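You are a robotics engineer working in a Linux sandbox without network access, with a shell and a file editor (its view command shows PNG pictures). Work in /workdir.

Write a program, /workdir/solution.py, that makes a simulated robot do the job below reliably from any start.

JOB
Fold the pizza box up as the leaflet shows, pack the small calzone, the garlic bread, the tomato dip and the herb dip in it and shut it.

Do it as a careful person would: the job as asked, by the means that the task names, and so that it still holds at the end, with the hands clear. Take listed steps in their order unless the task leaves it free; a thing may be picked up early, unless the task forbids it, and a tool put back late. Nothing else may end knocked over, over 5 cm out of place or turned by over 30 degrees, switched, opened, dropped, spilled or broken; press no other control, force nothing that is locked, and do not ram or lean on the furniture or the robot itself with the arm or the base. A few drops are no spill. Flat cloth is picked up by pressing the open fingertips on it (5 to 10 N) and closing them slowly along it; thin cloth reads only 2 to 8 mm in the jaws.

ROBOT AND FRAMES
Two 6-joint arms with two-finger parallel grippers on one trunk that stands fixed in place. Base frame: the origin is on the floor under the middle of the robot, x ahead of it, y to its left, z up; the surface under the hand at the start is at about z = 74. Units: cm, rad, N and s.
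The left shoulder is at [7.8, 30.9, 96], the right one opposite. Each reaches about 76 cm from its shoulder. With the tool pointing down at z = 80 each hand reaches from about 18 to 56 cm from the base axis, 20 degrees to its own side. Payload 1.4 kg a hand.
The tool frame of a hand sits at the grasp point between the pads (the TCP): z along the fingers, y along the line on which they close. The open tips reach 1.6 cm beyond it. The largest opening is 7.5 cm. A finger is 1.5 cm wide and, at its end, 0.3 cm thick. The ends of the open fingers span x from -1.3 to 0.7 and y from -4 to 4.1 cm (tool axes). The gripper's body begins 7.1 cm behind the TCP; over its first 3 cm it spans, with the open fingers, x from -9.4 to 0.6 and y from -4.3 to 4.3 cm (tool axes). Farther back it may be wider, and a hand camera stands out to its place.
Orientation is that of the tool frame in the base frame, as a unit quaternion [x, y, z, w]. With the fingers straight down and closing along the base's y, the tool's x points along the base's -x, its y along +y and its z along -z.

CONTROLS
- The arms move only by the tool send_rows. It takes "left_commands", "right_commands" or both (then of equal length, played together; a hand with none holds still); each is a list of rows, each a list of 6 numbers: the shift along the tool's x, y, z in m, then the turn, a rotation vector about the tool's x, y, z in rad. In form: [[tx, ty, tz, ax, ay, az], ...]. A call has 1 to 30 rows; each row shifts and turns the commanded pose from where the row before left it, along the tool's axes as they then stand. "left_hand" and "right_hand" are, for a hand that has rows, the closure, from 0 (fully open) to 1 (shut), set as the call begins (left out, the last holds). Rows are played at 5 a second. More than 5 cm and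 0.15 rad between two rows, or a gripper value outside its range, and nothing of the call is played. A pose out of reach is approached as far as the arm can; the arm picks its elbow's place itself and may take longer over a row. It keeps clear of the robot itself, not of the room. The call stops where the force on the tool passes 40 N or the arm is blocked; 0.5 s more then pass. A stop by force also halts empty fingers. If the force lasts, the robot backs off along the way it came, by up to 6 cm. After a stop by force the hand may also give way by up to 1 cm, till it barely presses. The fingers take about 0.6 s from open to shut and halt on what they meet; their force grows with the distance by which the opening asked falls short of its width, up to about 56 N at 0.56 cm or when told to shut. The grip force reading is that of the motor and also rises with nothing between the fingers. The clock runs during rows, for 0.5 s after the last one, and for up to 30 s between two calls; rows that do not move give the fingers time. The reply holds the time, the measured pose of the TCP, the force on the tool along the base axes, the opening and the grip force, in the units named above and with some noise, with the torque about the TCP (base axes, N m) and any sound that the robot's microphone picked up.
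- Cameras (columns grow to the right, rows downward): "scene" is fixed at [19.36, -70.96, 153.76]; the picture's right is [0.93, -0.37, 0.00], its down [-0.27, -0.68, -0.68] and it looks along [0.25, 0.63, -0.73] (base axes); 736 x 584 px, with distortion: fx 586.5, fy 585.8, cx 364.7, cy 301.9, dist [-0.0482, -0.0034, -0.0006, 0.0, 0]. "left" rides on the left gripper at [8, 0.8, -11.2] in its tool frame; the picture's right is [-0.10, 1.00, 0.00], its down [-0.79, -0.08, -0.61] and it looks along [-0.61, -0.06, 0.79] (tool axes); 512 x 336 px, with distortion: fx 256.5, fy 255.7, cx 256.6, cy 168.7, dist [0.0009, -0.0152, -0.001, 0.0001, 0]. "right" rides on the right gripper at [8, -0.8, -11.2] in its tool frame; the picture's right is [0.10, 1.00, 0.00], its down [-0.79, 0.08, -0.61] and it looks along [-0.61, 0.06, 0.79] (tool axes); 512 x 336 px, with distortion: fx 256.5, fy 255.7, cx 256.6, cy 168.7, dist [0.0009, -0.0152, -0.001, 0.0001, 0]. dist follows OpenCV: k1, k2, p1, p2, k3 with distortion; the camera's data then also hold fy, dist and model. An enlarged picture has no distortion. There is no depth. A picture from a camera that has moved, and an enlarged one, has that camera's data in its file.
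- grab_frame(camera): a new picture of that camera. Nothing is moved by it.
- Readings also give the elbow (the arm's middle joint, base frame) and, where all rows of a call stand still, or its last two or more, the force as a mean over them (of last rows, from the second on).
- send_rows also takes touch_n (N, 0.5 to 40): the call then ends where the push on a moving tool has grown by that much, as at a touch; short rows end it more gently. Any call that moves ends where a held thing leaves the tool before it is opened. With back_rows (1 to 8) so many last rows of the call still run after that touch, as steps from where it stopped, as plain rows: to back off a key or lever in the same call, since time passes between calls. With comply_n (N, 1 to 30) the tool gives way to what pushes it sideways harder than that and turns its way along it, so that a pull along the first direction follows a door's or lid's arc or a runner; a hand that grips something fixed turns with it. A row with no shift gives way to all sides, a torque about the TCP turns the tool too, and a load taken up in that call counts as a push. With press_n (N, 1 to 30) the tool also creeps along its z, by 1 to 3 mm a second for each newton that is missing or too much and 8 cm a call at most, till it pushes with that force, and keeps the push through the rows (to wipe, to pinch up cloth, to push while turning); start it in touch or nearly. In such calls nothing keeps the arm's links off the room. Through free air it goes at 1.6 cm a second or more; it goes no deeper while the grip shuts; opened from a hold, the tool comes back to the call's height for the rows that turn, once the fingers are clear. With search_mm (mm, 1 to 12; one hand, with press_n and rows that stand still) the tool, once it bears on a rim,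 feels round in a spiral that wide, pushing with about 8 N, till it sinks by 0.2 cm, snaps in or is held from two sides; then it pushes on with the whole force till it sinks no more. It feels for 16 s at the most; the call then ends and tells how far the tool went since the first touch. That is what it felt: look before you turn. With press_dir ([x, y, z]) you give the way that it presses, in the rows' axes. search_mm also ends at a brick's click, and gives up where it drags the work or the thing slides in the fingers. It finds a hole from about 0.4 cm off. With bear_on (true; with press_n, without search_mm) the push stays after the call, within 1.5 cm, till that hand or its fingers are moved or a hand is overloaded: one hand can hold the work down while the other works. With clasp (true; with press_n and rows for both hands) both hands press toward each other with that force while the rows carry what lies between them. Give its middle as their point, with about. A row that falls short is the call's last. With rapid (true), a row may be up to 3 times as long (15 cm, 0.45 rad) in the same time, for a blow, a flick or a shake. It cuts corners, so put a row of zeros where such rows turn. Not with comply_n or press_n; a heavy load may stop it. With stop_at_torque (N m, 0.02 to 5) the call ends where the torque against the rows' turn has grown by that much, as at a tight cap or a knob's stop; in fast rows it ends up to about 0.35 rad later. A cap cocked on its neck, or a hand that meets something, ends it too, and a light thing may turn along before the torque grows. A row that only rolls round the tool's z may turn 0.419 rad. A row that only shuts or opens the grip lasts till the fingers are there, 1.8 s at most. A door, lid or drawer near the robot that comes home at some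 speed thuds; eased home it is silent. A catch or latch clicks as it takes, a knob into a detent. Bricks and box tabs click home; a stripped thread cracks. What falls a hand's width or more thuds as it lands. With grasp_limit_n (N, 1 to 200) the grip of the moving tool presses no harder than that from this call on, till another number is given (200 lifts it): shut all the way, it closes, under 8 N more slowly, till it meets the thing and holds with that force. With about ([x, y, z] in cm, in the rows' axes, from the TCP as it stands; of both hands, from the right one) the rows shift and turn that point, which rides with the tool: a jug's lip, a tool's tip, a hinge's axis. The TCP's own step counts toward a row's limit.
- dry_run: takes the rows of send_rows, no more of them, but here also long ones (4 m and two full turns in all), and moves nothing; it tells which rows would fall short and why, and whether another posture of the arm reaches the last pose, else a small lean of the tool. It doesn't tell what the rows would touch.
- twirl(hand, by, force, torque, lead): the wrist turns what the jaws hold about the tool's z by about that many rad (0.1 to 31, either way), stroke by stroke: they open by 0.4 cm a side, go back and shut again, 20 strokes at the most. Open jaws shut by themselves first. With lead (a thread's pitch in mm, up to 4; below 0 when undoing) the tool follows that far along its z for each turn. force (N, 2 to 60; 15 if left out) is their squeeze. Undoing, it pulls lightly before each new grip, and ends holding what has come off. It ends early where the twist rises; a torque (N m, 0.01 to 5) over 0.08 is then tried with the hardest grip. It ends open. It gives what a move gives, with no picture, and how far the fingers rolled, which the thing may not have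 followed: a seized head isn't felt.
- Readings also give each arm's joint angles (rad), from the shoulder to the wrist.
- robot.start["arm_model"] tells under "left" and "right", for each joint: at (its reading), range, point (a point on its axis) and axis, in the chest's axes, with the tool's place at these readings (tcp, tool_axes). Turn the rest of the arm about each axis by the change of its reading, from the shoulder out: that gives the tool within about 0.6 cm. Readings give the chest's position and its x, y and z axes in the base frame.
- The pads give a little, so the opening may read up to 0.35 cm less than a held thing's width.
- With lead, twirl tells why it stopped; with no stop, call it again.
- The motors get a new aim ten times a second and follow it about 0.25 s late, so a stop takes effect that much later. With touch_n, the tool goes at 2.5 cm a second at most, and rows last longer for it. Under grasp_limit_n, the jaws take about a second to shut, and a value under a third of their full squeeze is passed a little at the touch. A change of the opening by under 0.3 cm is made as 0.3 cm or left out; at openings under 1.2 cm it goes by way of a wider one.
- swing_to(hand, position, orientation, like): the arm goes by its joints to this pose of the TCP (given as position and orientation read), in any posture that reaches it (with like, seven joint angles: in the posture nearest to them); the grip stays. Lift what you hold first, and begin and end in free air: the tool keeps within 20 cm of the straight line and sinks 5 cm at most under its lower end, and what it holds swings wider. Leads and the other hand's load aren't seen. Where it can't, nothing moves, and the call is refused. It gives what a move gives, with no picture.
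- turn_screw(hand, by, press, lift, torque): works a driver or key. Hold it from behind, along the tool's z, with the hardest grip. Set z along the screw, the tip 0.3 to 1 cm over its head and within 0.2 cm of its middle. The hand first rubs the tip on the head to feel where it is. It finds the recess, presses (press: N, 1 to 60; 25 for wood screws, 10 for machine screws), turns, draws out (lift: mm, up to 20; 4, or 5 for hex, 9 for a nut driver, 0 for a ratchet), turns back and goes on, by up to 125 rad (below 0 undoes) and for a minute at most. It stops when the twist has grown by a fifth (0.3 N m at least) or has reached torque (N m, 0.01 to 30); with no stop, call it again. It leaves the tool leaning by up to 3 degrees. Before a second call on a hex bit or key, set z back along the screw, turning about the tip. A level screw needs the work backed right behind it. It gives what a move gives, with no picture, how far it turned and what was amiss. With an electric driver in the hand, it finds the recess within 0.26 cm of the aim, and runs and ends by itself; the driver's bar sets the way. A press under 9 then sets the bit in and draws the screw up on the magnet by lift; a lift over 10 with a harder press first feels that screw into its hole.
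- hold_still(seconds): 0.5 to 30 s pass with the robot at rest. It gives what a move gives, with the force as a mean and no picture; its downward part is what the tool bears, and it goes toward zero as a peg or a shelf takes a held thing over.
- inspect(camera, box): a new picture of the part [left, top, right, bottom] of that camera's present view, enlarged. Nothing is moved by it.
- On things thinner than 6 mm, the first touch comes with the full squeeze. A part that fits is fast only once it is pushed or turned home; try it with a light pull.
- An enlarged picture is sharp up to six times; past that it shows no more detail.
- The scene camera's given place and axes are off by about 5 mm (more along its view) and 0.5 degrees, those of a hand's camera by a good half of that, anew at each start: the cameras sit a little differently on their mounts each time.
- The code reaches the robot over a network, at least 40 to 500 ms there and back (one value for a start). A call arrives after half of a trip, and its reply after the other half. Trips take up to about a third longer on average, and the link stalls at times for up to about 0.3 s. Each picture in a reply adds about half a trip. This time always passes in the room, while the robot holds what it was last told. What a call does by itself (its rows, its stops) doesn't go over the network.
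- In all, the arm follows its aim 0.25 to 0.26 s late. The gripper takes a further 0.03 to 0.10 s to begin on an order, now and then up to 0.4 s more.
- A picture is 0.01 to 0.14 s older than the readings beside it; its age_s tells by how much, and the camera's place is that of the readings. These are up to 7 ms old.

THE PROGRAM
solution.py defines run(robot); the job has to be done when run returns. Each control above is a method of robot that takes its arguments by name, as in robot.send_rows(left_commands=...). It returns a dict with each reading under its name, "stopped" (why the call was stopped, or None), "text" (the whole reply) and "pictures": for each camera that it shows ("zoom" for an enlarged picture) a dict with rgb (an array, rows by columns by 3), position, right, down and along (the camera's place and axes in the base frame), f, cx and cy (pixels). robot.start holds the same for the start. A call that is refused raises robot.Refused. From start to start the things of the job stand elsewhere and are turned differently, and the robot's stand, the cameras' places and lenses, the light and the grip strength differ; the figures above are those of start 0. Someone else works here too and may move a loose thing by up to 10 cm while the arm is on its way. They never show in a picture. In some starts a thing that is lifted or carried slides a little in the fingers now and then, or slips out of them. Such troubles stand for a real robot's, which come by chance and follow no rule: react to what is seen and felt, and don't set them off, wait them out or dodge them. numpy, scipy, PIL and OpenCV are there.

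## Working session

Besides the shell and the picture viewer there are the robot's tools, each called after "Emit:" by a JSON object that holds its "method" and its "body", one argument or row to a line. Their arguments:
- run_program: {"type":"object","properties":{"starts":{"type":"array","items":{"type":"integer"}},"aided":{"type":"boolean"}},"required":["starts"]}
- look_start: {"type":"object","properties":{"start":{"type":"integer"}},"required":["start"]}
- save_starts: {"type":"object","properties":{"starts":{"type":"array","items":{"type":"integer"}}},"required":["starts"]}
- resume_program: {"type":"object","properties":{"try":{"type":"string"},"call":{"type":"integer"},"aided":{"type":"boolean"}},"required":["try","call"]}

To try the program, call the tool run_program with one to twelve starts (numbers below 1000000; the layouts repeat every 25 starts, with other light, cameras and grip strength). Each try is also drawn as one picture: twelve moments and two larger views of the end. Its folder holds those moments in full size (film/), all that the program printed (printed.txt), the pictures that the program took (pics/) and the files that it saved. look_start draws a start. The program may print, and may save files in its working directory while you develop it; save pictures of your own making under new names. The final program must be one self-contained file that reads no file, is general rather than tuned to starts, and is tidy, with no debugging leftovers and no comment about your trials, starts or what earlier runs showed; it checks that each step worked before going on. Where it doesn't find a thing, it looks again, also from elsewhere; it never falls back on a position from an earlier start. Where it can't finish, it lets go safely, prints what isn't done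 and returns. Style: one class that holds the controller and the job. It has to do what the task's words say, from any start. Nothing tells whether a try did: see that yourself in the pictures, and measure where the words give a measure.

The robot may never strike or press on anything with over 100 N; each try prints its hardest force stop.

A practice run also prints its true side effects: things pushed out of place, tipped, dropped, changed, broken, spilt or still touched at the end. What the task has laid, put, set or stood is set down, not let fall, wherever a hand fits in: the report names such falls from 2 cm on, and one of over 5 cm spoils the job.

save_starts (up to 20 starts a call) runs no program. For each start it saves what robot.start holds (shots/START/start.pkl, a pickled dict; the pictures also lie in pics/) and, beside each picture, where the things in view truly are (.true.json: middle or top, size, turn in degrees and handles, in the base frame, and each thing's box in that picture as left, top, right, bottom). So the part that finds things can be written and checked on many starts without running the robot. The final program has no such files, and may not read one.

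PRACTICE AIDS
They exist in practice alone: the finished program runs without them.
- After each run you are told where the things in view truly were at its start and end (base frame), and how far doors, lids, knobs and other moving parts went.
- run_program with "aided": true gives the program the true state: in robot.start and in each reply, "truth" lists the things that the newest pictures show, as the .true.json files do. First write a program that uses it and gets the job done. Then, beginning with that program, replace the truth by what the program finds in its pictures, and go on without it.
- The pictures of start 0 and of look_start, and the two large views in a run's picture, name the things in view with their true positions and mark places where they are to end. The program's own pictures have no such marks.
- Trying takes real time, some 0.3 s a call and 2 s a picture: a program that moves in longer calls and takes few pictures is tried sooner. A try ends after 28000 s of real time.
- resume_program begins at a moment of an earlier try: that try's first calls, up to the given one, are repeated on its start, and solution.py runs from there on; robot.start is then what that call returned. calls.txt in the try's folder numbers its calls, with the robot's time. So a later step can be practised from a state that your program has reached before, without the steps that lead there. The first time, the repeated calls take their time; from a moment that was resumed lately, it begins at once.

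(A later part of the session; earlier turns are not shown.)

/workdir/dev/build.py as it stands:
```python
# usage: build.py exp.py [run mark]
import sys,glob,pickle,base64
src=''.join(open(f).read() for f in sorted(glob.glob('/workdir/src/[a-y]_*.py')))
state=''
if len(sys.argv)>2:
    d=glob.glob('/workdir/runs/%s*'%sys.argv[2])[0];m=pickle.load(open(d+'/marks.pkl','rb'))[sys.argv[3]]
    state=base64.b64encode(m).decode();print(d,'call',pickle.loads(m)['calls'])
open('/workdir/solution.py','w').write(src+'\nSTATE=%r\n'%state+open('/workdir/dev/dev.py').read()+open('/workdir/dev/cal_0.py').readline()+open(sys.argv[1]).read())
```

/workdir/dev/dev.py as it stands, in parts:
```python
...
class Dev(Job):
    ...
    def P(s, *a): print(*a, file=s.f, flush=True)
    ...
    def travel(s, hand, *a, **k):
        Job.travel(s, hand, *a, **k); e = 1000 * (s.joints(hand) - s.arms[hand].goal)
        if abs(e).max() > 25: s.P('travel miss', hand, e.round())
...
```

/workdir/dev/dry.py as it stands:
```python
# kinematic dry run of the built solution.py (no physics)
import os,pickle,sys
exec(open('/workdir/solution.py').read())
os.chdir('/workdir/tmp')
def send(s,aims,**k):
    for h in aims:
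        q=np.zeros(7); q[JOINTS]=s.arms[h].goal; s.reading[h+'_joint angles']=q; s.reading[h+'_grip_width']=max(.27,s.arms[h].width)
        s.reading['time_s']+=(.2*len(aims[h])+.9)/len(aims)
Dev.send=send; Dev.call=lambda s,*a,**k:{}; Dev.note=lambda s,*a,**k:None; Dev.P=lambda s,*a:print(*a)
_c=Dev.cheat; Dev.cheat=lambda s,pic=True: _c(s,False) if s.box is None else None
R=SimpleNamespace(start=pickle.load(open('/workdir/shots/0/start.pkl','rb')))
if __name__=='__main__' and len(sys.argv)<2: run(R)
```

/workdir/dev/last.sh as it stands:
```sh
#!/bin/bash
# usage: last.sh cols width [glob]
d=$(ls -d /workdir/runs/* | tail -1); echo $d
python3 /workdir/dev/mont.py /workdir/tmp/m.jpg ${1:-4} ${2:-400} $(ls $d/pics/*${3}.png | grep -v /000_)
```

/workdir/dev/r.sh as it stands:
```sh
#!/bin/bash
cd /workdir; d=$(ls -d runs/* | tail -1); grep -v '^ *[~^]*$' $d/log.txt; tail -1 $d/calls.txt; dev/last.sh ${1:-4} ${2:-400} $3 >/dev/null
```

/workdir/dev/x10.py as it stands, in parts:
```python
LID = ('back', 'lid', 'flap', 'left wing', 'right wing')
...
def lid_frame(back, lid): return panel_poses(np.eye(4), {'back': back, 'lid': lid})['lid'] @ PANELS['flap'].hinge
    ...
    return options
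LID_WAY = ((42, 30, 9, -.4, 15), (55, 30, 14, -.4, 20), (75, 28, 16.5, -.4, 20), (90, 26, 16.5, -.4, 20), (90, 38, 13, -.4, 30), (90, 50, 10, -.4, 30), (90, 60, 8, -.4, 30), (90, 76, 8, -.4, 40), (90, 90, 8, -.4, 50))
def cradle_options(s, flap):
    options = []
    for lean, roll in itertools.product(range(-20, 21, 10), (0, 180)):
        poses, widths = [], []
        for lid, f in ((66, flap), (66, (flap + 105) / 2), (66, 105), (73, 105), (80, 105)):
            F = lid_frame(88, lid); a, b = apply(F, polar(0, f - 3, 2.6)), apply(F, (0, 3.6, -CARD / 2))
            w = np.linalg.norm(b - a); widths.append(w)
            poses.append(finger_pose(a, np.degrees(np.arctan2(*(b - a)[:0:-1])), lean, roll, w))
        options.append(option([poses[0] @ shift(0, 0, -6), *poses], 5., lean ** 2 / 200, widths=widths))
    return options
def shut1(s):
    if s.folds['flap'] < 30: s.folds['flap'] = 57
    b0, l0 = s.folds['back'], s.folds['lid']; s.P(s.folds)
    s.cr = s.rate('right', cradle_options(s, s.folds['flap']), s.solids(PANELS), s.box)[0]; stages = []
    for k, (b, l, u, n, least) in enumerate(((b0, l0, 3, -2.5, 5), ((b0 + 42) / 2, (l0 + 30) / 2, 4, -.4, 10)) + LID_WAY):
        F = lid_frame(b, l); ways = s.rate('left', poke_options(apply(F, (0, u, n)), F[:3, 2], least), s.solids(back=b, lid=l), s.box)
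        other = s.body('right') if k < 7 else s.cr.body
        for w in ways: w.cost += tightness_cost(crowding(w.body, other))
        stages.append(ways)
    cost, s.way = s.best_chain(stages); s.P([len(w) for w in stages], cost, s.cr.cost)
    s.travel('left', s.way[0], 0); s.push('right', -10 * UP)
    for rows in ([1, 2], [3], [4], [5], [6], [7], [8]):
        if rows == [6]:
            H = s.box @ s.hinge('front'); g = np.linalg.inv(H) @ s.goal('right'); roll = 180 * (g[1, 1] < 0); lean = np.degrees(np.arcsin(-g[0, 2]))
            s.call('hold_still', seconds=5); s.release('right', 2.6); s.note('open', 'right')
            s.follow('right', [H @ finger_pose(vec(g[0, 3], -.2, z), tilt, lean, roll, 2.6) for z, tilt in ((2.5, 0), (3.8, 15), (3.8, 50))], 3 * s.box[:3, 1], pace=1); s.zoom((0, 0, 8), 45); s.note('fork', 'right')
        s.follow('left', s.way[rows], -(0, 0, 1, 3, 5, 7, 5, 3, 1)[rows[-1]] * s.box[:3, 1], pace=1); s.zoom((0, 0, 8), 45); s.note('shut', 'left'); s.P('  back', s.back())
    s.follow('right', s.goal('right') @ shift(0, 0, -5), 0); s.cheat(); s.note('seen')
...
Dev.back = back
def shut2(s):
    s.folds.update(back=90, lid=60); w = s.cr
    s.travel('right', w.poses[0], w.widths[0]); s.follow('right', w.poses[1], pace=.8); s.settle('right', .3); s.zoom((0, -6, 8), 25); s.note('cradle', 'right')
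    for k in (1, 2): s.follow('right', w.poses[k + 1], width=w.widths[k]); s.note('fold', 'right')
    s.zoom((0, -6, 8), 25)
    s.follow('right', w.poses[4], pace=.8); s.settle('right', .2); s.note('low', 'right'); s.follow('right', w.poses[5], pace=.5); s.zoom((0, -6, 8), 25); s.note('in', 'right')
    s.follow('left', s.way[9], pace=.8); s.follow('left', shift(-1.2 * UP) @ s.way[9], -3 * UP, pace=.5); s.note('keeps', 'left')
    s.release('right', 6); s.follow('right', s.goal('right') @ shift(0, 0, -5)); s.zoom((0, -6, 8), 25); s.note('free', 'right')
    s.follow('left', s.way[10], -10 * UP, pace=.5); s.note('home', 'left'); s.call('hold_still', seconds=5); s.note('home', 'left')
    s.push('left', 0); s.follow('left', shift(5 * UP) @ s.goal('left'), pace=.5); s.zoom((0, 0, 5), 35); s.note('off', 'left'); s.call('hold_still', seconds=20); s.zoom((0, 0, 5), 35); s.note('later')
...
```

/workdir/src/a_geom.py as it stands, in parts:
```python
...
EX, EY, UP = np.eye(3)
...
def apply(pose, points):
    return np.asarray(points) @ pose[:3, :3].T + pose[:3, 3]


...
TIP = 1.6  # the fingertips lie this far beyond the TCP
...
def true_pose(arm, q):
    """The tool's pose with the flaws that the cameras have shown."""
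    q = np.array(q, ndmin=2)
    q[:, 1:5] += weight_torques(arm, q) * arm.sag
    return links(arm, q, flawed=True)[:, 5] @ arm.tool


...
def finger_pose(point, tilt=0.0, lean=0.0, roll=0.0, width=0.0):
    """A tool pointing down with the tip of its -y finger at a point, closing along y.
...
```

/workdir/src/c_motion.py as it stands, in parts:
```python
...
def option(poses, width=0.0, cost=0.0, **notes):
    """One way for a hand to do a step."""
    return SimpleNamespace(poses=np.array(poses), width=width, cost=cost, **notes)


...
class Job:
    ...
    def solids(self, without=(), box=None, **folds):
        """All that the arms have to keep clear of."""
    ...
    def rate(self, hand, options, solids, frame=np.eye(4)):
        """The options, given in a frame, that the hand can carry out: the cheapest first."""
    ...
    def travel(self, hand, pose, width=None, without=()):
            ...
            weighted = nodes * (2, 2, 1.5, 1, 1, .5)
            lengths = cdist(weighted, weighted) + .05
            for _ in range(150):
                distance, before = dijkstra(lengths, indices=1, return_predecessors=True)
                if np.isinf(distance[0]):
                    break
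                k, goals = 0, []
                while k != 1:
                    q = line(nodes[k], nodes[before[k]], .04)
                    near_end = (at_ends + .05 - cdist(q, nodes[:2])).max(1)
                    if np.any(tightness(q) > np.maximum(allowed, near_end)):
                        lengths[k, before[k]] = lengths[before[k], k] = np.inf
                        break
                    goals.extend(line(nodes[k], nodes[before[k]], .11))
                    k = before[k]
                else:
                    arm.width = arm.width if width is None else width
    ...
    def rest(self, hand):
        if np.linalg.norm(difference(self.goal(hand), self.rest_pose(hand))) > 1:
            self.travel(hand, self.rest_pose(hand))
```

Emit:
{"method": "resume_program", "body": {
  "try": "059_start0",
  "call": 678,
  "aided": true
}}

```text
start 0: the program ran to its end; ended at 953 s after 190 calls; force stops 0; side effects: none; picture: runs/060_start0/film.png
truly, at the start (base frame, cm): pizza box middle [47.5, -14.2, 74.1], turned -1.0 degrees; small calzone middle [54.0, 33.8, 76.5], turned 142.0 degrees; pizza box inside top [47.5, -14.0, 74.3], turned -1.0 degrees; garlic bread middle [43.7, 42.0, 76.2], turned 142.0 degrees; tomato dip middle [33.7, -41.8, 75.5], turned -107.0 degrees; herb dip middle [56.1, -43.2, 75.5], turned 125.0 degrees; serving board middle [49.4, 37.6, 74.5], turned 52.0 degrees; pizza box left side middle [35.4, -13.9, 74.1], turned to 0.0 degrees (shut 90.0, open 0.0); pizza box left front ear middle [35.1, -26.7, 74.1], turned to -0.0 degrees (shut 90.0, open 0.0); pizza box left back ear middle [35.7, -1.3, 74.1], turned to 0.0 degrees (shut 90.0, open 0.0); pizza box lid flap middle [48.4, 22.2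, 74.1], turned to 0.0 degrees (shut 90.0, open 0.0); pizza box front wall middle [47.2, -26.8, 74.1], turned to -0.0 degrees (shut 90.0, open 0.0); pizza box back wall middle [47.8, -1.6, 74.1], turned to -0.0 degrees (shut 90.0, open 0.0); pizza box wall top middle [47.1, -29.6, 74.1], turned to -0.0 degrees (shut 90.0, open 0.0); pizza box inner wall middle [47.1, -32.4, 74.1], turned to 0.0 degrees (shut 90.0, open 0.0); pizza box left lid wing middle [37.0, 11.1, 74.1], turned to 0.0 degrees (shut 90.0, open 0.0)
truly, at the end (base frame, cm): pizza box middle [39.7, -10.2, 74.1], turned 14.0 degrees; small calzone middle [54.0, 33.8, 76.5], turned 142.0 degrees; pizza box inside top [39.6, -10.0, 74.3], turned 14.0 degrees; garlic bread middle [43.7, 42.0, 76.2], turned 142.0 degrees; tomato dip middle [33.7, -41.8, 75.5], turned -107.0 degrees; herb dip middle [56.1, -43.2, 75.5], turned 125.0 degrees; pizza box wall top middle [42.0, -19.7, 79.1], turned to 87.6 degrees (shut 90.0, open 0.0); pizza box front wall middle [42.1, -20.0, 76.6], turned to 89.4 degrees (shut 90.0, open 0.0); pizza box inner wall middle [41.9, -19.4, 76.7], turned to 91.5 degrees (shut 90.0, open 0.0); pizza box left front ear middle [35.5, -21.3, 76.6], turned to 89.6 degrees (shut 90.0, open 0.0); pizza box right side middle [49.1, -7.8, 76.6], turned to 89.2 degrees (shut 90.0, open 0.0); pizza box left side middle [30.3, -12.5, 76.6], turned to 89.2 degrees (shut 90.0, open 0.0); pizza box right front ear middle [48.6, -18.1, 76.6], turned to 89.6 degrees (shut 90.0, open 0.0); pizza box right back ear middle [44.1, 0.9, 76.6], turned to 93.1 degrees (shut 90.0, open 0.0); pizza box left back ear middle [30.6, -2.2, 76.6], turned to 88.6 degrees (shut 90.0, open 0.0); pizza box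 back wall middle [36.6, 2.1, 74.3], turned to 3.2 degrees (shut 90.0, open 0.0)
truly, parts that move: pizza box left side turns from 90 (shut) to 0 (open) degrees: 0 at the start, 0 to 89.2 on the way, 89.2 at the end; pizza box left front ear turns from 90 (shut) to 0 (open) degrees: -0 at the start, -0 to 89.8 on the way, 89.6 at the end; pizza box left back ear turns from 90 (shut) to 0 (open) degrees: 0 at the start, 0 to 88.7 on the way, 88.6 at the end; pizza box lid flap turns from 90 (shut) to 0 (open) degrees: 0 at the start, -19.6 to 110 on the way, 57.7 at the end; pizza box front wall turns from 90 (shut) to 0 (open) degrees: -0 at the start, -0 to 90.5 on the way, 89.4 at the end; pizza box back wall turns from 90 (shut) to 0 (open) degrees: -0 at the start, -2.7 to 17.7 on the way, 3.2 at the end; pizza box wall top turns from 90 (shut) to 0 (open) degrees: -0 at the start, -0 to 89.1 on the way, 87.6 at the end; pizza box inner wall turns from 90 (shut) to 0 (open) degrees: 0 at the start, 0 to 92.7 on the way, 91.5 at the end
```

```bash
cd /workdir && dev/r.sh 4 400 zoom
```

```text
right wing 0.0 75
around l [11.4 25.5 10.9] e [-0.1 0. -0.3] F [ 0. 0. -1.] w7.49 pb=[43.1, -17.6, 74.1]/19/0 ls=89 lfe=90 lbe=89 fl=-3 fr=90 ba=-3 to=89 in=92 lw=1 li=21 rfe=90 rs=89 rbe=93 rw=1
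shut l [11.5 25.3 11.1] e [-0. -0.1 -0.1] F [-1. 0. 0.] w0.20 li=23 rw=0
over l [ 7.1 24.7 11.9] e [-0.2 0. -0.1] F [ 2. -0. -3.] w0.20 pb=[43.1, -17.5, 74.1]/19/0 fl=-16 ba=18 li=21 rw=148
free l [ 9.1 27.2 17.3] e [ 0. 0.4 -0.2] F [ 0. -1. -1.] w4.02 pb=[43.1, -17.4, 74.1]/19/0 fl=-6 ba=15 rw=88
travel miss left [-20.  -7.  32. -23. -12.  -4.]
left wing 0.0 75
travel miss left [  0. -34.  41. -43.   5. -20.]
around l [-11.5 26.3 9.6] e [ 0. -0.1 -0.2] F [ 0. 2. -1.] w7.49 pb=[44.1, -19.8, 75.9]/17/10 to=88 li=20
shut l [-11.5 26.3 9.6] e [ 0. -0.1 -0.2] F [ 0. -0. 1.] w0.20 lw=0 li=21
over l [-7.1 25.8 10.6] e [ 0.1 0.1 -0.1] F [-2. 2. -2.] w0.23 pb=[44.1, -19.8, 76.0]/17/10 fl=-20 in=93 lw=147 li=18
free l [-9.4 24.9 23.6] e [-0. 0.4 -0. ] F [-0. -0. -1.] w4.02 pb=[44.1, -19.7, 74.1]/17/0 fl=-8 to=89 in=92 lw=88 li=19
travel miss left [-17.  -5.  31. -29. -15. -10.]
== wings: call 752, 810 s
0.19309590942323443 (0, 10, -3, 15)
travel miss left [-14.  45.  22. -40. -21. -11.]
around l [ 3.1 31.9 13.8] e [ 0.1 -0.1 0.1] F [ 0. 0. -1.] w7.49 pb=[40.0, -11.9, 74.1]/13/0 ba=17
shut l [ 3.3 31.9 14. ] e [ 0.3 -0.1 0.3] F [0. 0. 0.] w0.20 fl=0
over l [ 3.1 33. 5.8] e [ 0.1 -0.1 -0. ] F [-2. 2. 1.] w0.20 pb=[39.9, -11.9, 74.2]/13/0 fl=109 li=13
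seen pb=[39.9, -11.8, 74.1]/13/0 fl=57 li=21
== flap2: call 784, 845 s
{'front': 90.2, 'top': 88.7, 'inner': 91.9, 'back': np.float64(6.726182526483843), 'flap': 57.3, 'left side': 89.2, 'left front ear': 89.6, 'left back ear': 88.6, 'left wing': 88.3, 'right side': 89.2, 'right front ear': 89.7, 'right back ear': 93.1, 'lid': 20.8, 'right wing': 88.4}
[2, 18, 30, 36, 57, 82, 104, 111, 104, 75, 25] 1.3874333765167177 0.5
travel miss left [ -6.  52. -27. -21. -15. -22.]
shut l [ 0.2 17.3 12.8] e [ 0.2 -0.1 -0.3] F [-2. 0. 1.] w0.00 fl=58 ba=0 li=5
  back 0
shut l [ 0.4 13.3 9.6] e [ 0.4 -0.5 0.3] F [1. 0. 2.] w0.00
  back 0
shut l [ 0.3 10.3 8.4] e [ 0.3 -0.9 0.7] F [-1. 2. 1.] w0.00
  back 0
shut l [0.3 7.8 9. ] e [ 0.3 -1.5 1.3] F [-1. 2. 1.] w0.00
  back 0
open r [-0.3 -9.7 1.4] e [-0. -0.1 0.1] F [-0. 1. -0.] w2.57 fr=89 to=88
fork r [-0.2 -8.4 5.5] e [-0.1 1.1 0.6] F [-3. 1. 1.] w2.57 pb=[39.6, -10.1, 74.1]/14/0 ba=3
shut l [ 0.2 5.7 11.4] e [ 0.2 -0.9 1.2] F [ 2. 0. -1.] w0.00
  back 0
shut l [ 0.1 2.7 11.8] e [ 0.1 -0.6 0.5] F [-1. 2. 0.] w0.00
  back 0
shut l [ 0.1 0.5 11.1] e [ 0.1 -0. 0.1] F [-1. 2. 0.] w0.00
  back 0
seen li=7
== shut1: call 820, 887 s
cradle r [-0.1 -8.4 12. ] e [ 0.1 -0.2 -0.1] F [-3. 0. -0.] w5.58
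fold r [-0.4 -8. 11.4] e [-0.2 -0.1 -0.3] F [ 2. 1. -0.] w4.95
fold r [-0.4 -7.4 11.2] e [-0.2 0. -0.3] F [-0. 0. 1.] w4.06
low r [-0.4 -8. 9.3] e [-0.2 0. -0.2] F [ 3. -1. -1.] w4.06
in r [-0.5 -8.4 7.1] e [-0.3 0.1 -0.3] F [-0. 0. 0.] w4.06
keeps l [-0.3 -1.9 5.2] e [-0.1 0.6 -1.8] F [-1. 2. 1.] w0.00
free r [ -1.5 -10.6 11.3] e [-0.1 0.1 -0. ] F [ 0. -0. -1.] w5.97
home l [-1.3 0.9 0.4] e [-1.2 3.8 -5. ] F [-1. 2. 4.] w0.00
home l [-1.3 0.9 0.4] e [-1.2 3.8 -5. ] F [-1. 3. 4.] w0.00
off l [ 0.2 -2.5 9.7] e [ 0.3 0.4 -0.7] F [ 0. -0. -2.] w0.00 pb=[39.7, -10.2, 74.1]/14/0
later
== shut2: call 868, 952 s
868 952.5 s inspect
```

View /workdir/tmp/m.jpg

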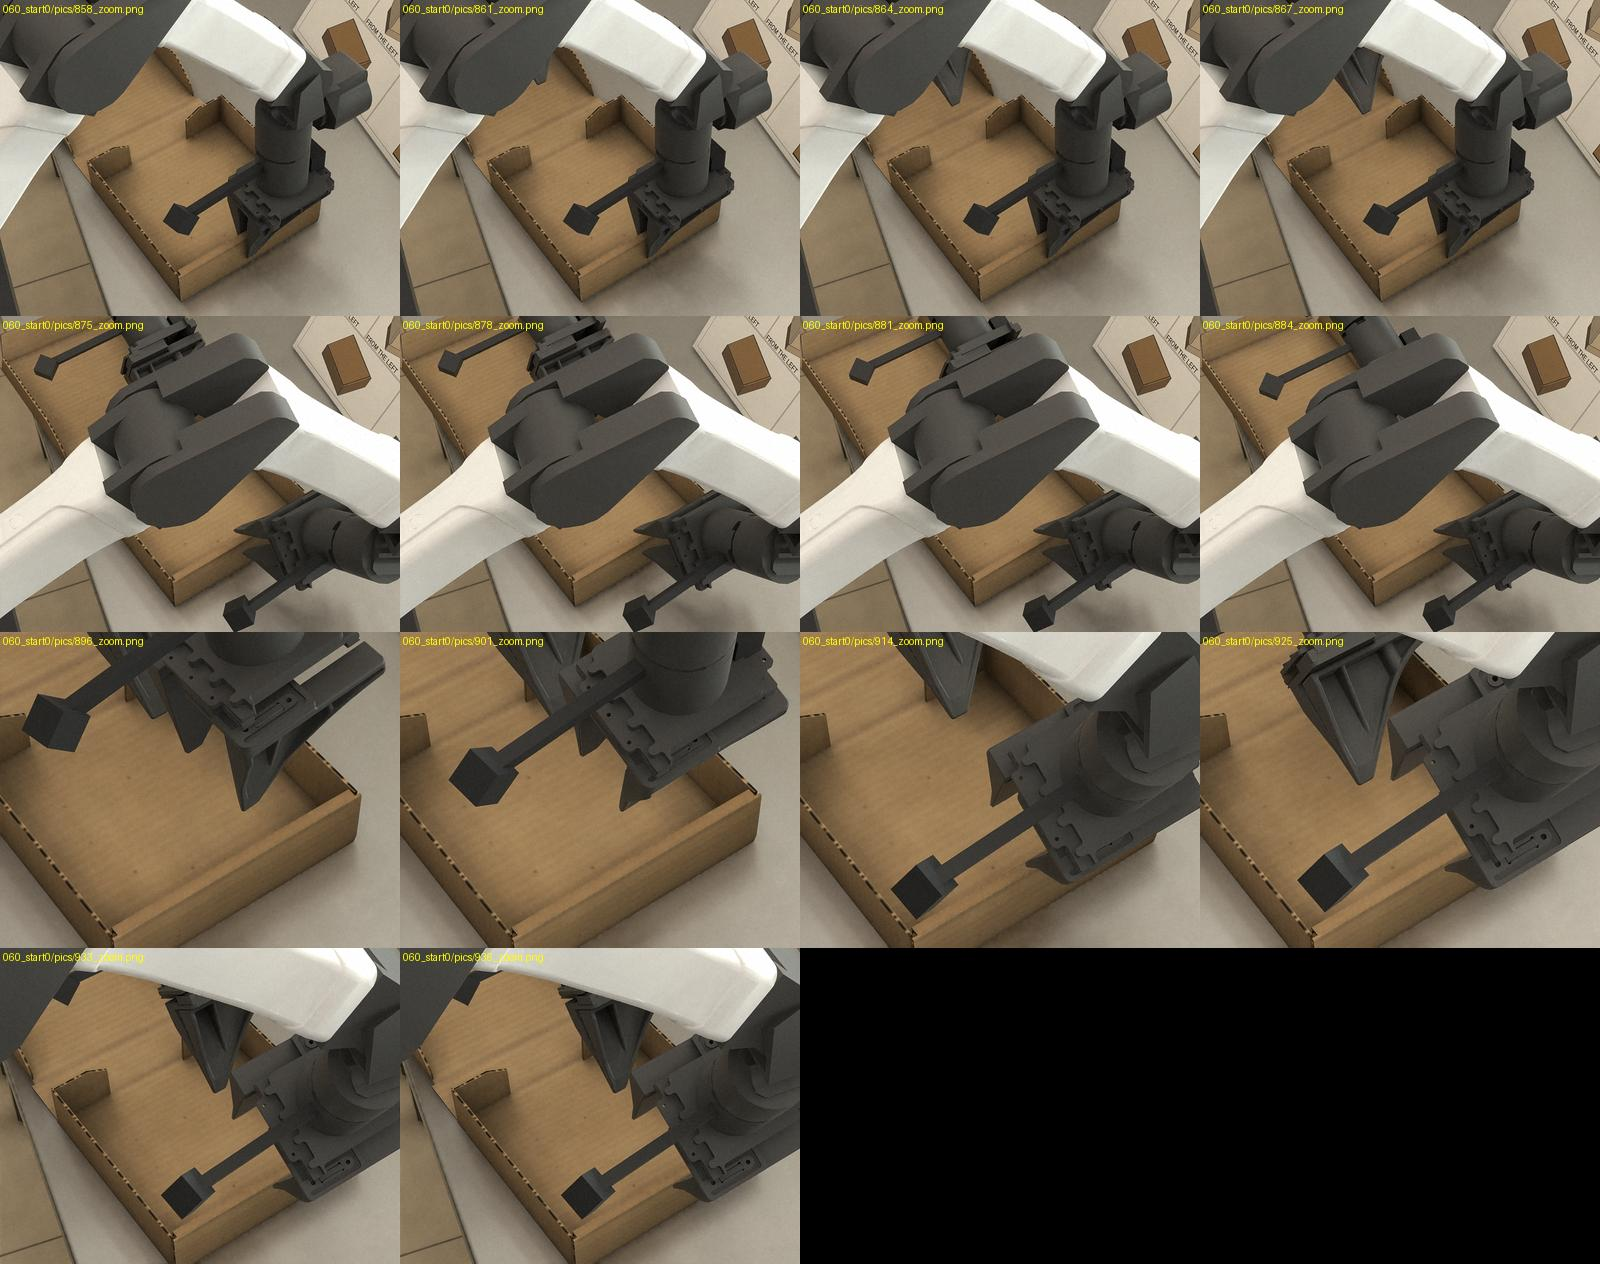

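```bash
cd /workdir && cat > tmp/t.py <<'E'
import sys; sys.argv=['a','b']
exec(open('/workdir/dev/dry.py').read())
s=Dev(R); s.__dict__.update(pickle.loads(pickle.load(open('/workdir/runs/060_start0/marks.pkl','rb'))['flap2']))
S=pickle.load(open('/workdir/runs/060_start0/sent.pkl','rb'))
B=np.linalg.inv(s.box)
for c,h,fn,aims,goal,lead,trim,force,q,F,w in S:
    if 782<=c<=791 and h=='left':
        print(c,fn,len(aims),F)
        for p in (B@true_pose(s.arms[h],aims))[::3]: print('   ',apply(p,TIP*UP).round(1),p[:3,2],p[:3,0])
        p=B@true_pose(s.arms[h],q)[0]; print('  at',apply(p,TIP*UP).round(1))
print(s.truth['lid'],s.truth['flap'])
E
python3 tmp/t.py
```

```text
783 ['run', 'flap2', 'follow'] 6 [-0.2, 0.7, -1.4]
    [ 2.9 32.2 14.7] [ 0.28 -0.05 -0.96] [-0.96 -0.03 -0.28]
    [ 1.7 32.3 18.4] [ 0.27 -0.04 -0.96] [-0.96 -0.02 -0.27]
  at [ 2.  32.2 16.7]
786 ['shut1', 'travel', 'travel'] 19 [-0.1, -0.3, 1.2]
    [ 1.2 31.  14.7] [ 0.15 -0.17 -0.97] [-0.99  0.03 -0.16]
    [ 0.1 30.2 12.2] [-0.01 -0.41 -0.91] [-1.    0.06 -0.02]
    [-0.5 29.7 11.2] [-0.1  -0.65 -0.76] [-0.99  0.09  0.05]
    [-0.7 29.9 11.6] [-0.09 -0.85 -0.52] [-1.    0.08  0.04]
    [-0.4 31.  13.1] [ 0.   -0.97 -0.22] [-1.    0.   -0.02]
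    [ 1.2 30.8  7.5] [ 0.01 -0.98 -0.17] [-1.   -0.   -0.05]
    [ 0.5 30.7  5.6] [ 0.01 -0.99 -0.16] [-1.   -0.01 -0.02]
  at [ 0.4 30.7  5.1]
790 ['run', 'shut1', 'follow'] 22 [-1.7, -0.3, 0.8]
    [ 0.4 30.   6.8] [ 0.01 -0.97 -0.23] [-1.   -0.01 -0.01]
    [ 0.1 28.6  8.7] [ 0.01 -0.95 -0.31] [-1.   -0.01 -0.01]
    [-0.6 27.2 10.5] [-0.   -0.92 -0.4 ] [-1.   -0.01  0.04]
    [ 0.5 25.6 13. ] [ 0.01 -0.88 -0.47] [-1.   -0.01 -0.  ]
    [ 0.4 23.5 12.8] [ 0.01 -0.86 -0.51] [-1.   -0.02  0.01]
    [ 1.  20.4 13.1] [ 0.02 -0.87 -0.5 ] [-1.   -0.02 -0.01]
    [ 0.9 17.6 12.9] [ 0.02 -0.87 -0.5 ] [-1.   -0.02 -0.01]
    [ 0.6 16.7 12.8] [ 0.01 -0.87 -0.5 ] [-1.   -0.01 -0.01]
  at [ 0.2 17.3 12.8]
{'name': 'pizza box lid', 'centre': [34.4, 11.2, 79.2], 'moves': 'turns', 'axis': [0.97, 0.23, 0.0], 'pivot': [36.4, 2.8, 74.7], 'now': 20.8, 'shut_open': [90.0, 0.0], 't': 784} {'name': 'pizza box lid flap', 'centre': [32.4, 19.6, 85.7], 'handles': [[32.4, 19.8, 87.0]], 'moves': 'turns', 'axis': [0.97, 0.23, 0.0], 'pivot': [32.4, 19.5, 83.7], 'now': 57.3, 'shut_open': [90.0, 0.0], 't': 784}
```

```bash
cd /workdir && sed -i 's/q = line(nodes\[k\], nodes\[before\[k\]\], .04)/q = line(nodes[k], nodes[before[k]], .015)/' src/c_motion.py && python3 - <<'E'
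s=open('dev/x10.py').read()
s=s.replace("enumerate(((b0, l0, 3, -2.5, 5), ((b0 + 42) / 2, (l0 + 30) / 2, 4, -.4, 10))","enumerate(((b0, l0, -2, -3, 0), (b0 + 7, l0, 4, -2, 0))")
s=s.replace("s.solids(back=b, lid=l), s.box)","s.solids(back=b + 4 * (k == 1), lid=l), s.box)")
s=s.replace("def shut2(s):\n","def shut2(s):\n    assert s.truth['lid']['now'] > 40 or s.calls < 790\n")
open('dev/x10.py','w').write(s)
E
python3 dev/build.py dev/x10.py 060 flap2 && time python3 dev/dry.py | grep -v '  back'
```

```text
/workdir/runs/060_start0 call 784
{'front': 90.2, 'top': 88.7, 'inner': 91.9, 'back': np.float64(6.726182526483843), 'flap': 57.3, 'left side': 89.2, 'left front ear': 89.6, 'left back ear': 88.6, 'left wing': 88.3, 'right side': 89.2, 'right front ear': 89.7, 'right back ear': 93.1, 'lid': 20.8, 'right wing': 88.4}
[1, 16, 30, 36, 57, 82, 104, 111, 104, 75, 25] 2.300912505381174 0.5
== shut1: call 784, 880 s
== shut2: call 784, 910 s
real	0m1.121s
user	0m1.265s
sys	0m0.063s
```

Emit:
{"method": "resume_program", "body": {
  "try": "060_start0",
  "call": 784,
  "aided": true
}}

```text
start 0: the program ran to its end; ended at 890 s after 37 calls; force stops 0; side effects: none; picture: runs/061_start0/film.png
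truly, at the start (base frame, cm): pizza box middle [47.5, -14.2, 74.1], turned -1.0 degrees; small calzone middle [54.0, 33.8, 76.5], turned 142.0 degrees; pizza box inside top [47.5, -14.0, 74.3], turned -1.0 degrees; garlic bread middle [43.7, 42.0, 76.2], turned 142.0 degrees; tomato dip middle [33.7, -41.8, 75.5], turned -107.0 degrees; herb dip middle [56.1, -43.2, 75.5], turned 125.0 degrees; serving board middle [49.4, 37.6, 74.5], turned 52.0 degrees; pizza box left side middle [35.4, -13.9, 74.1], turned to 0.0 degrees (shut 90.0, open 0.0); pizza box left front ear middle [35.1, -26.7, 74.1], turned to -0.0 degrees (shut 90.0, open 0.0); pizza box left back ear middle [35.7, -1.3, 74.1], turned to 0.0 degrees (shut 90.0, open 0.0); pizza box lid flap middle [48.4, 22.2, 74.1], turned to 0.0 degrees (shut 90.0, open 0.0); pizza box front wall middle [47.2, -26.8, 74.1], turned to -0.0 degrees (shut 90.0, open 0.0); pizza box back wall middle [47.8, -1.6, 74.1], turned to -0.0 degrees (shut 90.0, open 0.0); pizza box wall top middle [47.1, -29.6, 74.1], turned to -0.0 degrees (shut 90.0, open 0.0); pizza box inner wall middle [47.1, -32.4, 74.1], turned to 0.0 degrees (shut 90.0, open 0.0); pizza box left lid wing middle [37.0, 11.1, 74.1], turned to 0.0 degrees (shut 90.0, open 0.0)
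truly, at the end (base frame, cm): pizza box middle [39.9, -10.1, 74.1], turned 12.0 degrees; small calzone middle [54.0, 33.8, 76.5], turned 142.0 degrees; pizza box inside top [39.8, -9.9, 74.3], turned 12.0 degrees; garlic bread middle [43.7, 42.0, 76.2], turned 142.0 degrees; tomato dip middle [33.7, -41.8, 75.5], turned -107.0 degrees; herb dip middle [56.1, -43.2, 75.5], turned 125.0 degrees; pizza box wall top middle [41.9, -19.7, 79.1], turned to 88.6 degrees (shut 90.0, open 0.0); pizza box front wall middle [41.9, -20.0, 76.6], turned to 89.4 degrees (shut 90.0, open 0.0); pizza box left front ear middle [35.3, -21.1, 76.6], turned to 89.6 degrees (shut 90.0, open 0.0); pizza box left side middle [30.4, -12.0, 76.6], turned to 89.3 degrees (shut 90.0, open 0.0); pizza box right side middle [49.3, -8.1, 76.6], turned to 89.3 degrees (shut 90.0, open 0.0); pizza box right back ear middle [44.7, 0.8, 76.6], turned to 93.0 degrees (shut 90.0, open 0.0); pizza box left back ear middle [31.1, -1.8, 76.6], turned to 88.6 degrees (shut 90.0, open 0.0); pizza box back wall middle [37.3, 2.3, 74.3], turned to 3.8 degrees (shut 90.0, open 0.0); pizza box lid middle [35.0, 13.5, 78.1], turned to 17.9 degrees (shut 90.0, open 0.0); pizza box left lid wing middle [26.0, 11.2, 80.0], turned to 88.3 degrees (shut 90.0, open 0.0)
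truly, parts that move: pizza box left side turns from 90 (shut) to 0 (open) degrees: 0 at the start, 0 to 89.3 on the way, 89.3 at the end; pizza box left front ear turns from 90 (shut) to 0 (open) degrees: -0 at the start, -0 to 90 on the way, 89.6 at the end; pizza box left back ear turns from 90 (shut) to 0 (open) degrees: 0 at the start, 0 to 88.7 on the way, 88.6 at the end; pizza box lid flap turns from 90 (shut) to 0 (open) degrees: 0 at the start, -19.6 to 123.7 on the way, 76.1 at the end; pizza box front wall turns from 90 (shut) to 0 (open) degrees: -0 at the start, -0 to 90.5 on the way, 89.4 at the end; pizza box back wall turns from 90 (shut) to 0 (open) degrees: -0 at the start, -0 to 17.7 on the way, 3.8 at the end; pizza box wall top turns from 90 (shut) to 0 (open) degrees: -0 at the start, -0 to 90.7 on the way, 88.6 at the end; pizza box inner wall turns from 90 (shut) to 0 (open) degrees: 0 at the start, 0 to 92.7 on the way, 90.5 at the end
```

```bash
cd /workdir && dev/r.sh 4 400 zoom
```

```text
{'front': 90.2, 'top': 88.7, 'inner': 91.9, 'back': np.float64(6.726182526483843), 'flap': 57.3, 'left side': 89.2, 'left front ear': 89.6, 'left back ear': 88.6, 'left wing': 88.3, 'right side': 89.2, 'right front ear': 89.7, 'right back ear': 93.1, 'lid': 20.8, 'right wing': 88.4}
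[1, 16, 30, 36, 57, 82, 104, 111, 104, 75, 25] 2.300912505381174 0.5
travel miss left [ -6.  66.  -9.  33. -16. -68.]
shut l [ 1.4 18.2 14.8] e [1.4 0.8 1.7] F [-3. 10. 10.] w0.00 pb=[40.1, -12.4, 74.2]/12/0 ls=89 lfe=90 lbe=89 fl=117 fr=91 to=89 in=92 lw=88 li=42 rfe=90 rs=89 rbe=93 rw=80
  back 0
shut l [ 5.3 14.4 13.7] e [5.3 0.6 4.3] F [-3. 19. 21.] w0.00 pb=[41.4, -14.2, 74.2]/5/0 fl=124 to=91 in=90 li=41 rw=74
  back 0
shut l [0.4 9.8 7.4] e [ 0.4 -1.4 -0.2] F [ 0. -1. 0.] w0.00 pb=[40.2, -12.4, 74.1]/11/0 ba=2 to=90 in=91 li=18
  back 3
shut l [0.4 7.9 8.1] e [ 0.4 -1.4 0.4] F [-2. 1. 1.] w0.00
  back 3
open r [ -0.5 -10.4 1.4] e [-0.1 -0.2 0. ] F [-0. -0. 1.] w2.57 fr=89 to=89
fork r [-0.2 -8.5 5.5] e [-0.1 1. 0.6] F [-3. 1. 1.] w2.57 pb=[39.9, -10.1, 74.1]/12/0 ba=4
shut l [ 0.2 5.7 10.6] e [ 0.2 -0.9 0.3] F [ 0. 0. -2.] w0.00
  back 4
shut l [ 0.2 2.9 11.5] e [ 0.2 -0.4 0.2] F [-2. 2. 1.] w0.00
  back 4
shut l [ 0.1 0.3 11. ] e [ 0.1 -0.2 -0. ] F [-1. -0. -2.] w0.00
  back 4
seen fl=76 rw=71
== shut1: call 820, 889 s
Traceback (most recent call last):
  File "solution.py", line 964, in run
    if step.__name__ not in s.done: step(s); s.mark(step.__name__)
  File "solution.py", line 1100, in shut2
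    assert s.truth['lid']['now'] > 40 or s.calls < 790
AssertionError
end
821 889.5 s grab_frame
```

View /workdir/tmp/m.jpg

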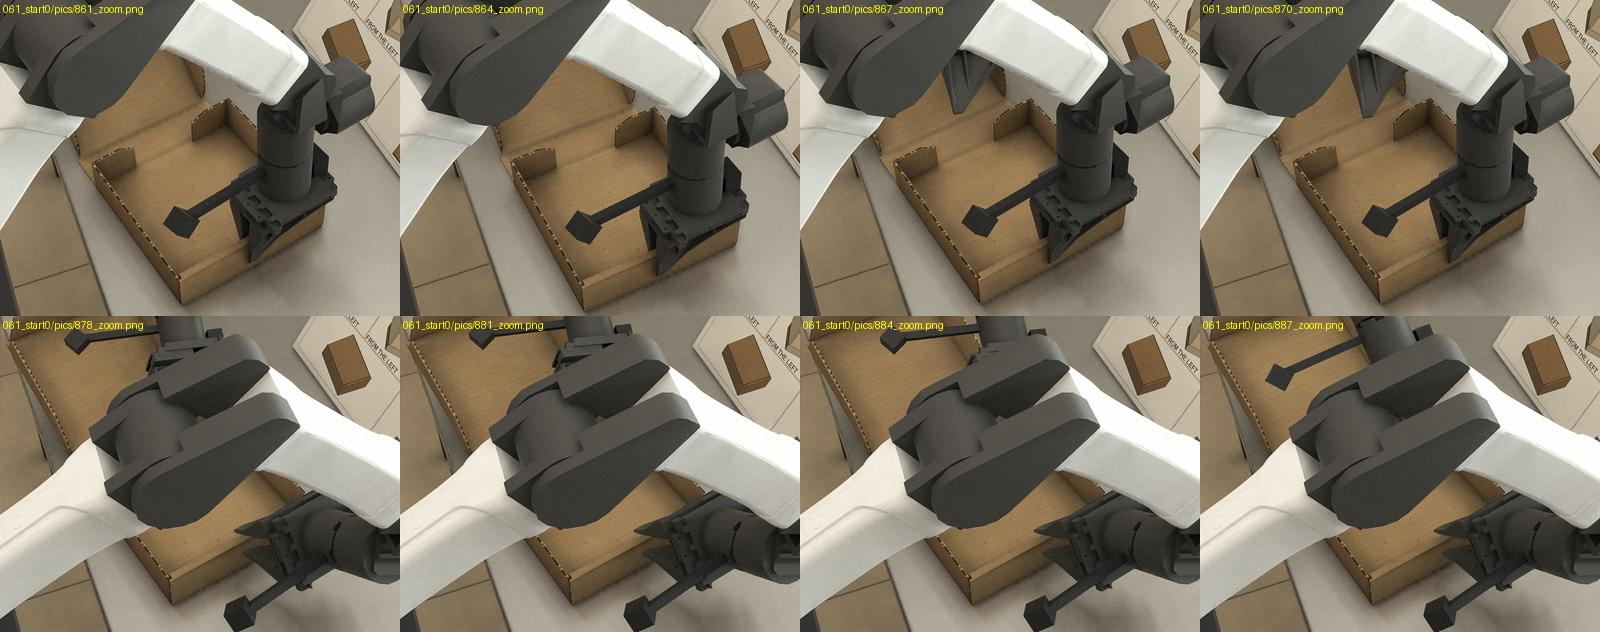

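```bash
cd /workdir && sed -i "s#S=pickle.load(open('/workdir/runs/060_start0#S=pickle.load(open('/workdir/runs/061_start0#; s/^print(s.truth.*//; s/print('  at',apply(p,TIP\*UP).round(1))/print('  at',apply(p,TIP*UP).round(1),q,goal,lead)/" tmp/t.py && python3 tmp/t.py
```

```text
786 ['shut1', 'travel', 'travel'] 19 [-0.3, -1.2, 1.6]
    [ 0.8 32.2 15.1] [ 0.14 -0.13 -0.98] [-0.98  0.12 -0.15]
    [ 0.1 32.9 13.4] [-0.03 -0.31 -0.95] [-0.94  0.32 -0.08]
    [-0.1 33.4 12.3] [-0.14 -0.51 -0.85] [-0.87  0.46 -0.14]
    [ 0.5 33.6 11.8] [-0.17 -0.72 -0.68] [-0.81  0.49 -0.33]
    [-0.  34.1 11.2] [-0.16 -0.88 -0.45] [-0.8   0.39 -0.46]
    [-0.6 34.7  8.8] [-0.05 -0.98 -0.2 ] [-0.87  0.14 -0.48]
    [-0.9 35.1  7.8] [ 0.01 -0.99 -0.15] [-0.89  0.06 -0.45]
  at [-0.5 35.2  7.1] [-0.4   0.81  2.17  0.94  0.24 -1.35] [-0.39  0.74  2.18  0.9   0.25 -1.28] [-0.01  0.03  0.02  0.02 -0.02 -0.01]
790 ['run', 'shut1', 'follow'] 28 [-4.7, 8.8, 9.6]
    [ 0.  34.8  7.8] [-0.02 -0.97 -0.24] [-0.89  0.13 -0.44]
    [ 1.2 33.3  8.2] [-0.08 -0.94 -0.32] [-0.93  0.19 -0.33]
    [ 0.4 31.6  8.6] [-0.17 -0.9  -0.39] [-0.96  0.24 -0.13]
    [-0.4 30.1  7.8] [-0.28 -0.86 -0.44] [-0.96  0.27  0.08]
    [-0.4 28.6  8. ] [-0.37 -0.8  -0.47] [-0.93  0.29  0.24]
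    [ 0.1 25.4 10.3] [-0.33 -0.83 -0.45] [-0.95  0.29  0.15]
    [ 0.  22.8 11.5] [-0.33 -0.83 -0.45] [-0.94  0.29  0.15]
    [ 1.  19.8 13.3] [-0.32 -0.84 -0.45] [-0.95  0.3   0.12]
    [ 1.1 17.3 14. ] [-0.31 -0.83 -0.47] [-0.95  0.29  0.11]
    [ 0.9 16.5 14.3] [-0.31 -0.82 -0.47] [-0.95  0.3   0.11]
  at [ 1.4 18.2 14.8] [0.23 0.52 1.94 0.4  0.5  0.41] [0.27 0.57 1.94 0.39 0.51 0.39] [ 0.01 -0.03 -0.02 -0.02  0.02  0.01]
```

```bash
cd /workdir
python3 - <<'E'
s=open('dev/x10.py').read()
a=s.index("LID_WAY ="); b=s.index("def cradle_options")
s=s[:a]+'''LID_WAY = ((27, 27, 4.5, 60, 1), (42, 30, 9, 58, 1), (55, 30, 14, 52, 3), (75, 28, 16.5, 45, 5), (90, 26, 16.5, 40, 6), (90, 38, 13, 35, 4), (90, 50, 10, 35, 2), (90, 60, 8, 35, 1), (90, 76, 8, 35, 0), (90, 90, 8, 35, 0))
def push_options(s):
    edge = lid_frame(s.folds['back'], s.folds['lid'])[:3, 3]
    way = [(edge + (0, y, -4.5), 60) for y in (3, -3.5)] + [(apply(lid_frame(b, l), (0, u, -.4)), t) for b, l, u, t, _ in LID_WAY]
    return [option([finger_pose(p, -t, lean, roll) for p, t in way], cost=lean ** 2 / 1000) for lean in range(-30, 31, 10) for roll in (0, 180)]
'''+s[b:]
a=s.index("; stages = []\n    for k, (b, l, u, n, least)"); b=s.index("    s.travel('left', s.way[0], 0)")
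s=s[:a]+'''
    w = s.rate('left', push_options(s), s.solids(LID), s.box)[0]; s.way = w.poses; s.P(w.cost, s.cr.cost)
'''+s[b:]
s=s.replace("for rows in ([1, 2], [3], [4], [5], [6], [7], [8]):\n        if rows == [6]:","for rows in ([1, 2], [3, 4], [5], [6], [7], [8], [9]):\n        if rows == [7]:")
s=s.replace("-(0, 0, 1, 3, 5, 7, 5, 3, 1)[rows[-1]] * s.box[:3, 1]","[-LID_WAY[k - 2][4] * s.box[:3, 1] for k in rows]")
s=s.replace("s.way[10]","s.way[11]").replace("s.way[9]","s.way[10]")
open('dev/x10.py','w').write(s)
E
python3 dev/build.py dev/x10.py 060 flap2 && time python3 dev/dry.py | grep -v '  back'
```

```text
/workdir/runs/060_start0 call 784
{'front': 90.2, 'top': 88.7, 'inner': 91.9, 'back': np.float64(6.726182526483843), 'flap': 57.3, 'left side': 89.2, 'left front ear': 89.6, 'left back ear': 88.6, 'left wing': 88.3, 'right side': 89.2, 'right front ear': 89.7, 'right back ear': 93.1, 'lid': 20.8, 'right wing': 88.4}
0.37272027471345215 0.5
== shut1: call 784, 879 s
== shut2: call 784, 909 s
real	0m0.952s
user	0m1.064s
sys	0m0.092s
```

Emit:
{"method": "resume_program", "body": {
  "try": "060_start0",
  "call": 784,
  "aided": true
}}

```text
start 0: the program ran to its end; ended at 956 s after 90 calls; force stops 0; side effects: pz box lid is still touched; picture: runs/062_start0/film.png
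truly, at the start (base frame, cm): pizza box middle [47.5, -14.2, 74.1], turned -1.0 degrees; small calzone middle [54.0, 33.8, 76.5], turned 142.0 degrees; pizza box inside top [47.5, -14.0, 74.3], turned -1.0 degrees; garlic bread middle [43.7, 42.0, 76.2], turned 142.0 degrees; tomato dip middle [33.7, -41.8, 75.5], turned -107.0 degrees; herb dip middle [56.1, -43.2, 75.5], turned 125.0 degrees; serving board middle [49.4, 37.6, 74.5], turned 52.0 degrees; pizza box left side middle [35.4, -13.9, 74.1], turned to 0.0 degrees (shut 90.0, open 0.0); pizza box left front ear middle [35.1, -26.7, 74.1], turned to -0.0 degrees (shut 90.0, open 0.0); pizza box left back ear middle [35.7, -1.3, 74.1], turned to 0.0 degrees (shut 90.0, open 0.0); pizza box lid flap middle [48.4, 22.2, 74.1], turned to 0.0 degrees (shut 90.0, open 0.0); pizza box front wall middle [47.2, -26.8, 74.1], turned to -0.0 degrees (shut 90.0, open 0.0); pizza box back wall middle [47.8, -1.6, 74.1], turned to -0.0 degrees (shut 90.0, open 0.0); pizza box wall top middle [47.1, -29.6, 74.1], turned to -0.0 degrees (shut 90.0, open 0.0); pizza box inner wall middle [47.1, -32.4, 74.1], turned to 0.0 degrees (shut 90.0, open 0.0); pizza box left lid wing middle [37.0, 11.1, 74.1], turned to 0.0 degrees (shut 90.0, open 0.0)
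truly, at the end (base frame, cm): pizza box middle [37.6, -7.0, 74.1], turned 9.0 degrees; small calzone middle [54.0, 33.8, 76.5], turned 142.0 degrees; pizza box inside top [37.6, -6.8, 74.3], turned 9.0 degrees; garlic bread middle [43.7, 42.0, 76.2], turned 142.0 degrees; tomato dip middle [33.7, -41.8, 75.5], turned -107.0 degrees; herb dip middle [56.1, -43.2, 75.5], turned 125.0 degrees; pizza box lid flap middle [39.2, -17.1, 83.3], turned to 21.8 degrees (shut 90.0, open 0.0); pizza box lid middle [37.5, -5.9, 81.3], turned to 80.1 degrees (shut 90.0, open 0.0); pizza box wall top middle [39.1, -16.7, 79.1], turned to 87.6 degrees (shut 90.0, open 0.0); pizza box inner wall middle [39.0, -16.3, 76.7], turned to 91.6 degrees (shut 90.0, open 0.0); pizza box front wall middle [39.2, -17.0, 76.6], turned to 89.4 degrees (shut 90.0, open 0.0); pizza box right lid wing middle [46.7, -5.3, 79.5], turned to 88.4 degrees (shut 90.0, open 0.0); pizza box right side middle [47.2, -5.5, 76.6], turned to 89.2 degrees (shut 90.0, open 0.0); pizza box left front ear middle [32.4, -17.7, 76.6], turned to 89.6 degrees (shut 90.0, open 0.0); pizza box left lid wing middle [28.4, -8.0, 79.5], turned to 88.2 degrees (shut 90.0, open 0.0); pizza box left side middle [28.0, -8.4, 76.6], turned to 89.2 degrees (shut 90.0, open 0.0)
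truly, parts that move: pizza box left side turns from 90 (shut) to 0 (open) degrees: 0 at the start, 0 to 89.2 on the way, 89.2 at the end; pizza box left front ear turns from 90 (shut) to 0 (open) degrees: -0 at the start, -0 to 89.8 on the way, 89.6 at the end; pizza box left back ear turns from 90 (shut) to 0 (open) degrees: 0 at the start, 0 to 90.6 on the way, 90.6 at the end; pizza box lid flap turns from 90 (shut) to 0 (open) degrees: 0 at the start, 0 to 106.4 on the way, 21.8 at the end; pizza box front wall turns from 90 (shut) to 0 (open) degrees: -0 at the start, -0 to 90.3 on the way, 89.4 at the end; pizza box back wall turns from 90 (shut) to 0 (open) degrees: -0 at the start, -0 to 90.5 on the way, 90.5 at the end; pizza box wall top turns from 90 (shut) to 0 (open) degrees: -0 at the start, -0 to 88.7 on the way, 87.6 at the end; pizza box inner wall turns from 90 (shut) to 0 (open) degrees: 0 at the start, 0 to 91.9 on the way, 91.6 at the end
```

```bash
cd /workdir && dev/r.sh 4 400 zoom
```

```text
{'front': 90.2, 'top': 88.7, 'inner': 91.9, 'back': np.float64(6.726182526483843), 'flap': 57.3, 'left side': 89.2, 'left front ear': 89.6, 'left back ear': 88.6, 'left wing': 88.3, 'right side': 89.2, 'right front ear': 89.7, 'right back ear': 93.1, 'lid': 20.8, 'right wing': 88.4}
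0.37272027471345215 0.5
travel miss left [ -6.  47.  -7.  -6.  -9. -25.]
shut l [ 0.1 23.6 13.8] e [ 0.1 0.1 -0.3] F [ 1. 1. -2.] w0.00 pb=[39.9, -11.8, 74.1]/13/0 ls=89 lfe=90 lbe=89 fl=57 fr=90 ba=21 to=89 in=92 lw=88 li=33 rfe=90 rs=89 rbe=93 rw=88
  back 21
shut l [ 0.4 13.6 9.3] e [ 0.4 -0.3 -0.1] F [-1. 3. 1.] w0.00 ba=45 li=48
  back 44
shut l [ 0.4 10. 8.6] e [ 0.4 -1.2 0.9] F [-1. 4. 2.] w0.00 ba=70 li=50
  back 70
shut l [0.4 7.6 8.6] e [ 0.4 -1.7 0.9] F [-1. 2. 1.] w0.00 ba=87 li=46
  back 86
open r [-0.2 -9.7 1.5] e [ 0. -0.1 0.1] F [ 0. 0. -1.] w2.57 fr=89 to=88 li=45
fork r [-0.3 -9.9 3.5] e [-0.2 -0.4 -1.4] F [-3. 1. 0.] w2.81 pb=[40.1, -12.5, 75.4]/14/3 lbe=90 ba=89 li=48
!! 810 stopped in row 6 (right hand) the held thing left the tool; the commanded pose is now the measured one
shut l [ 0.2 5.7 10.9] e [ 0.2 -0.9 0.6] F [-2. 4. 0.] w0.00 pb=[40.0, -13.0, 76.3]/14/9 lbe=91 ba=91 li=43
  back 99
shut l [ 0. 2.9 11.4] e [ 0. -0.3 0.1] F [-2. 3. 0.] w0.00 pb=[40.1, -13.3, 74.1]/14/0 fl=58 ba=90 li=44
  back 91
shut l [-0.1 0.6 11.1] e [-0.1 0. 0.1] F [-2. 3. 0.] w0.00 pb=[40.1, -13.2, 74.2]/14/0 ba=91 li=55
  back 91
seen pb=[40.2, -13.4, 74.1]/14/0 li=54
== shut1: call 822, 889 s
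travel miss right [  15.  -34.  122. -152.  235.  -22.]
cradle r [-0. -5.8 11.5] e [-0. -0.9 -0.6] F [-2. -0. 0.] w5.58 pb=[37.7, -7.8, 74.1]/9/0 fl=71 ba=86 li=70
fold r [-0.8 -5.8 9.7] e [-0.8 -1.2 -2. ] F [ 3. -0. -0.] w4.88 pb=[37.2, -7.2, 74.1]/8/0 fl=66 li=72
fold r [-0.5 -5.5 9.7] e [-0.5 -1.4 -1.8] F [-0. 0. 1.] w4.10 pb=[37.2, -7.0, 74.1]/9/0 li=70
low r [ 0.1 -4.8 9.2] e [ 0.1 -0.1 -0.3] F [-2. -0. -0.] w4.10 pb=[37.4, -6.5, 74.1]/10/0 fl=65 ba=88 li=71
in r [-0.5 -6.6 5.6] e [-0.5 -1.4 -1.9] F [-0. 0. 1.] w4.10 pb=[37.1, -6.3, 74.1]/9/0 ba=90 li=69
keeps l [-0.2 0.9 6.4] e [-0.3 -0. -0.6] F [-0. -1. 4.] w0.00 pb=[37.2, -6.4, 74.1]/9/0 fl=47 ba=91 li=86
free r [-1.6 -9.5 9.1] e [-0.2 -0.9 -1. ] F [-0. 1. -1.] w5.97 fl=45
home l [-0.2 0.9 5.4] e [-0.3 0.4 -0. ] F [-1. 5. 14.] w0.00 fl=4 li=89
home l [-0.3 0.9 5.3] e [-0.3 0.4 -0.2] F [-1. 6. 14.] w0.00 fl=3
off l [-0. 0.7 9.8] e [-0.1 0.2 -0.6] F [ 0. -0. -1.] w0.00 pb=[37.6, -7.0, 74.1]/9/0 fl=22 li=80
later
== shut2: call 874, 956 s
874 955.7 s inspect
```

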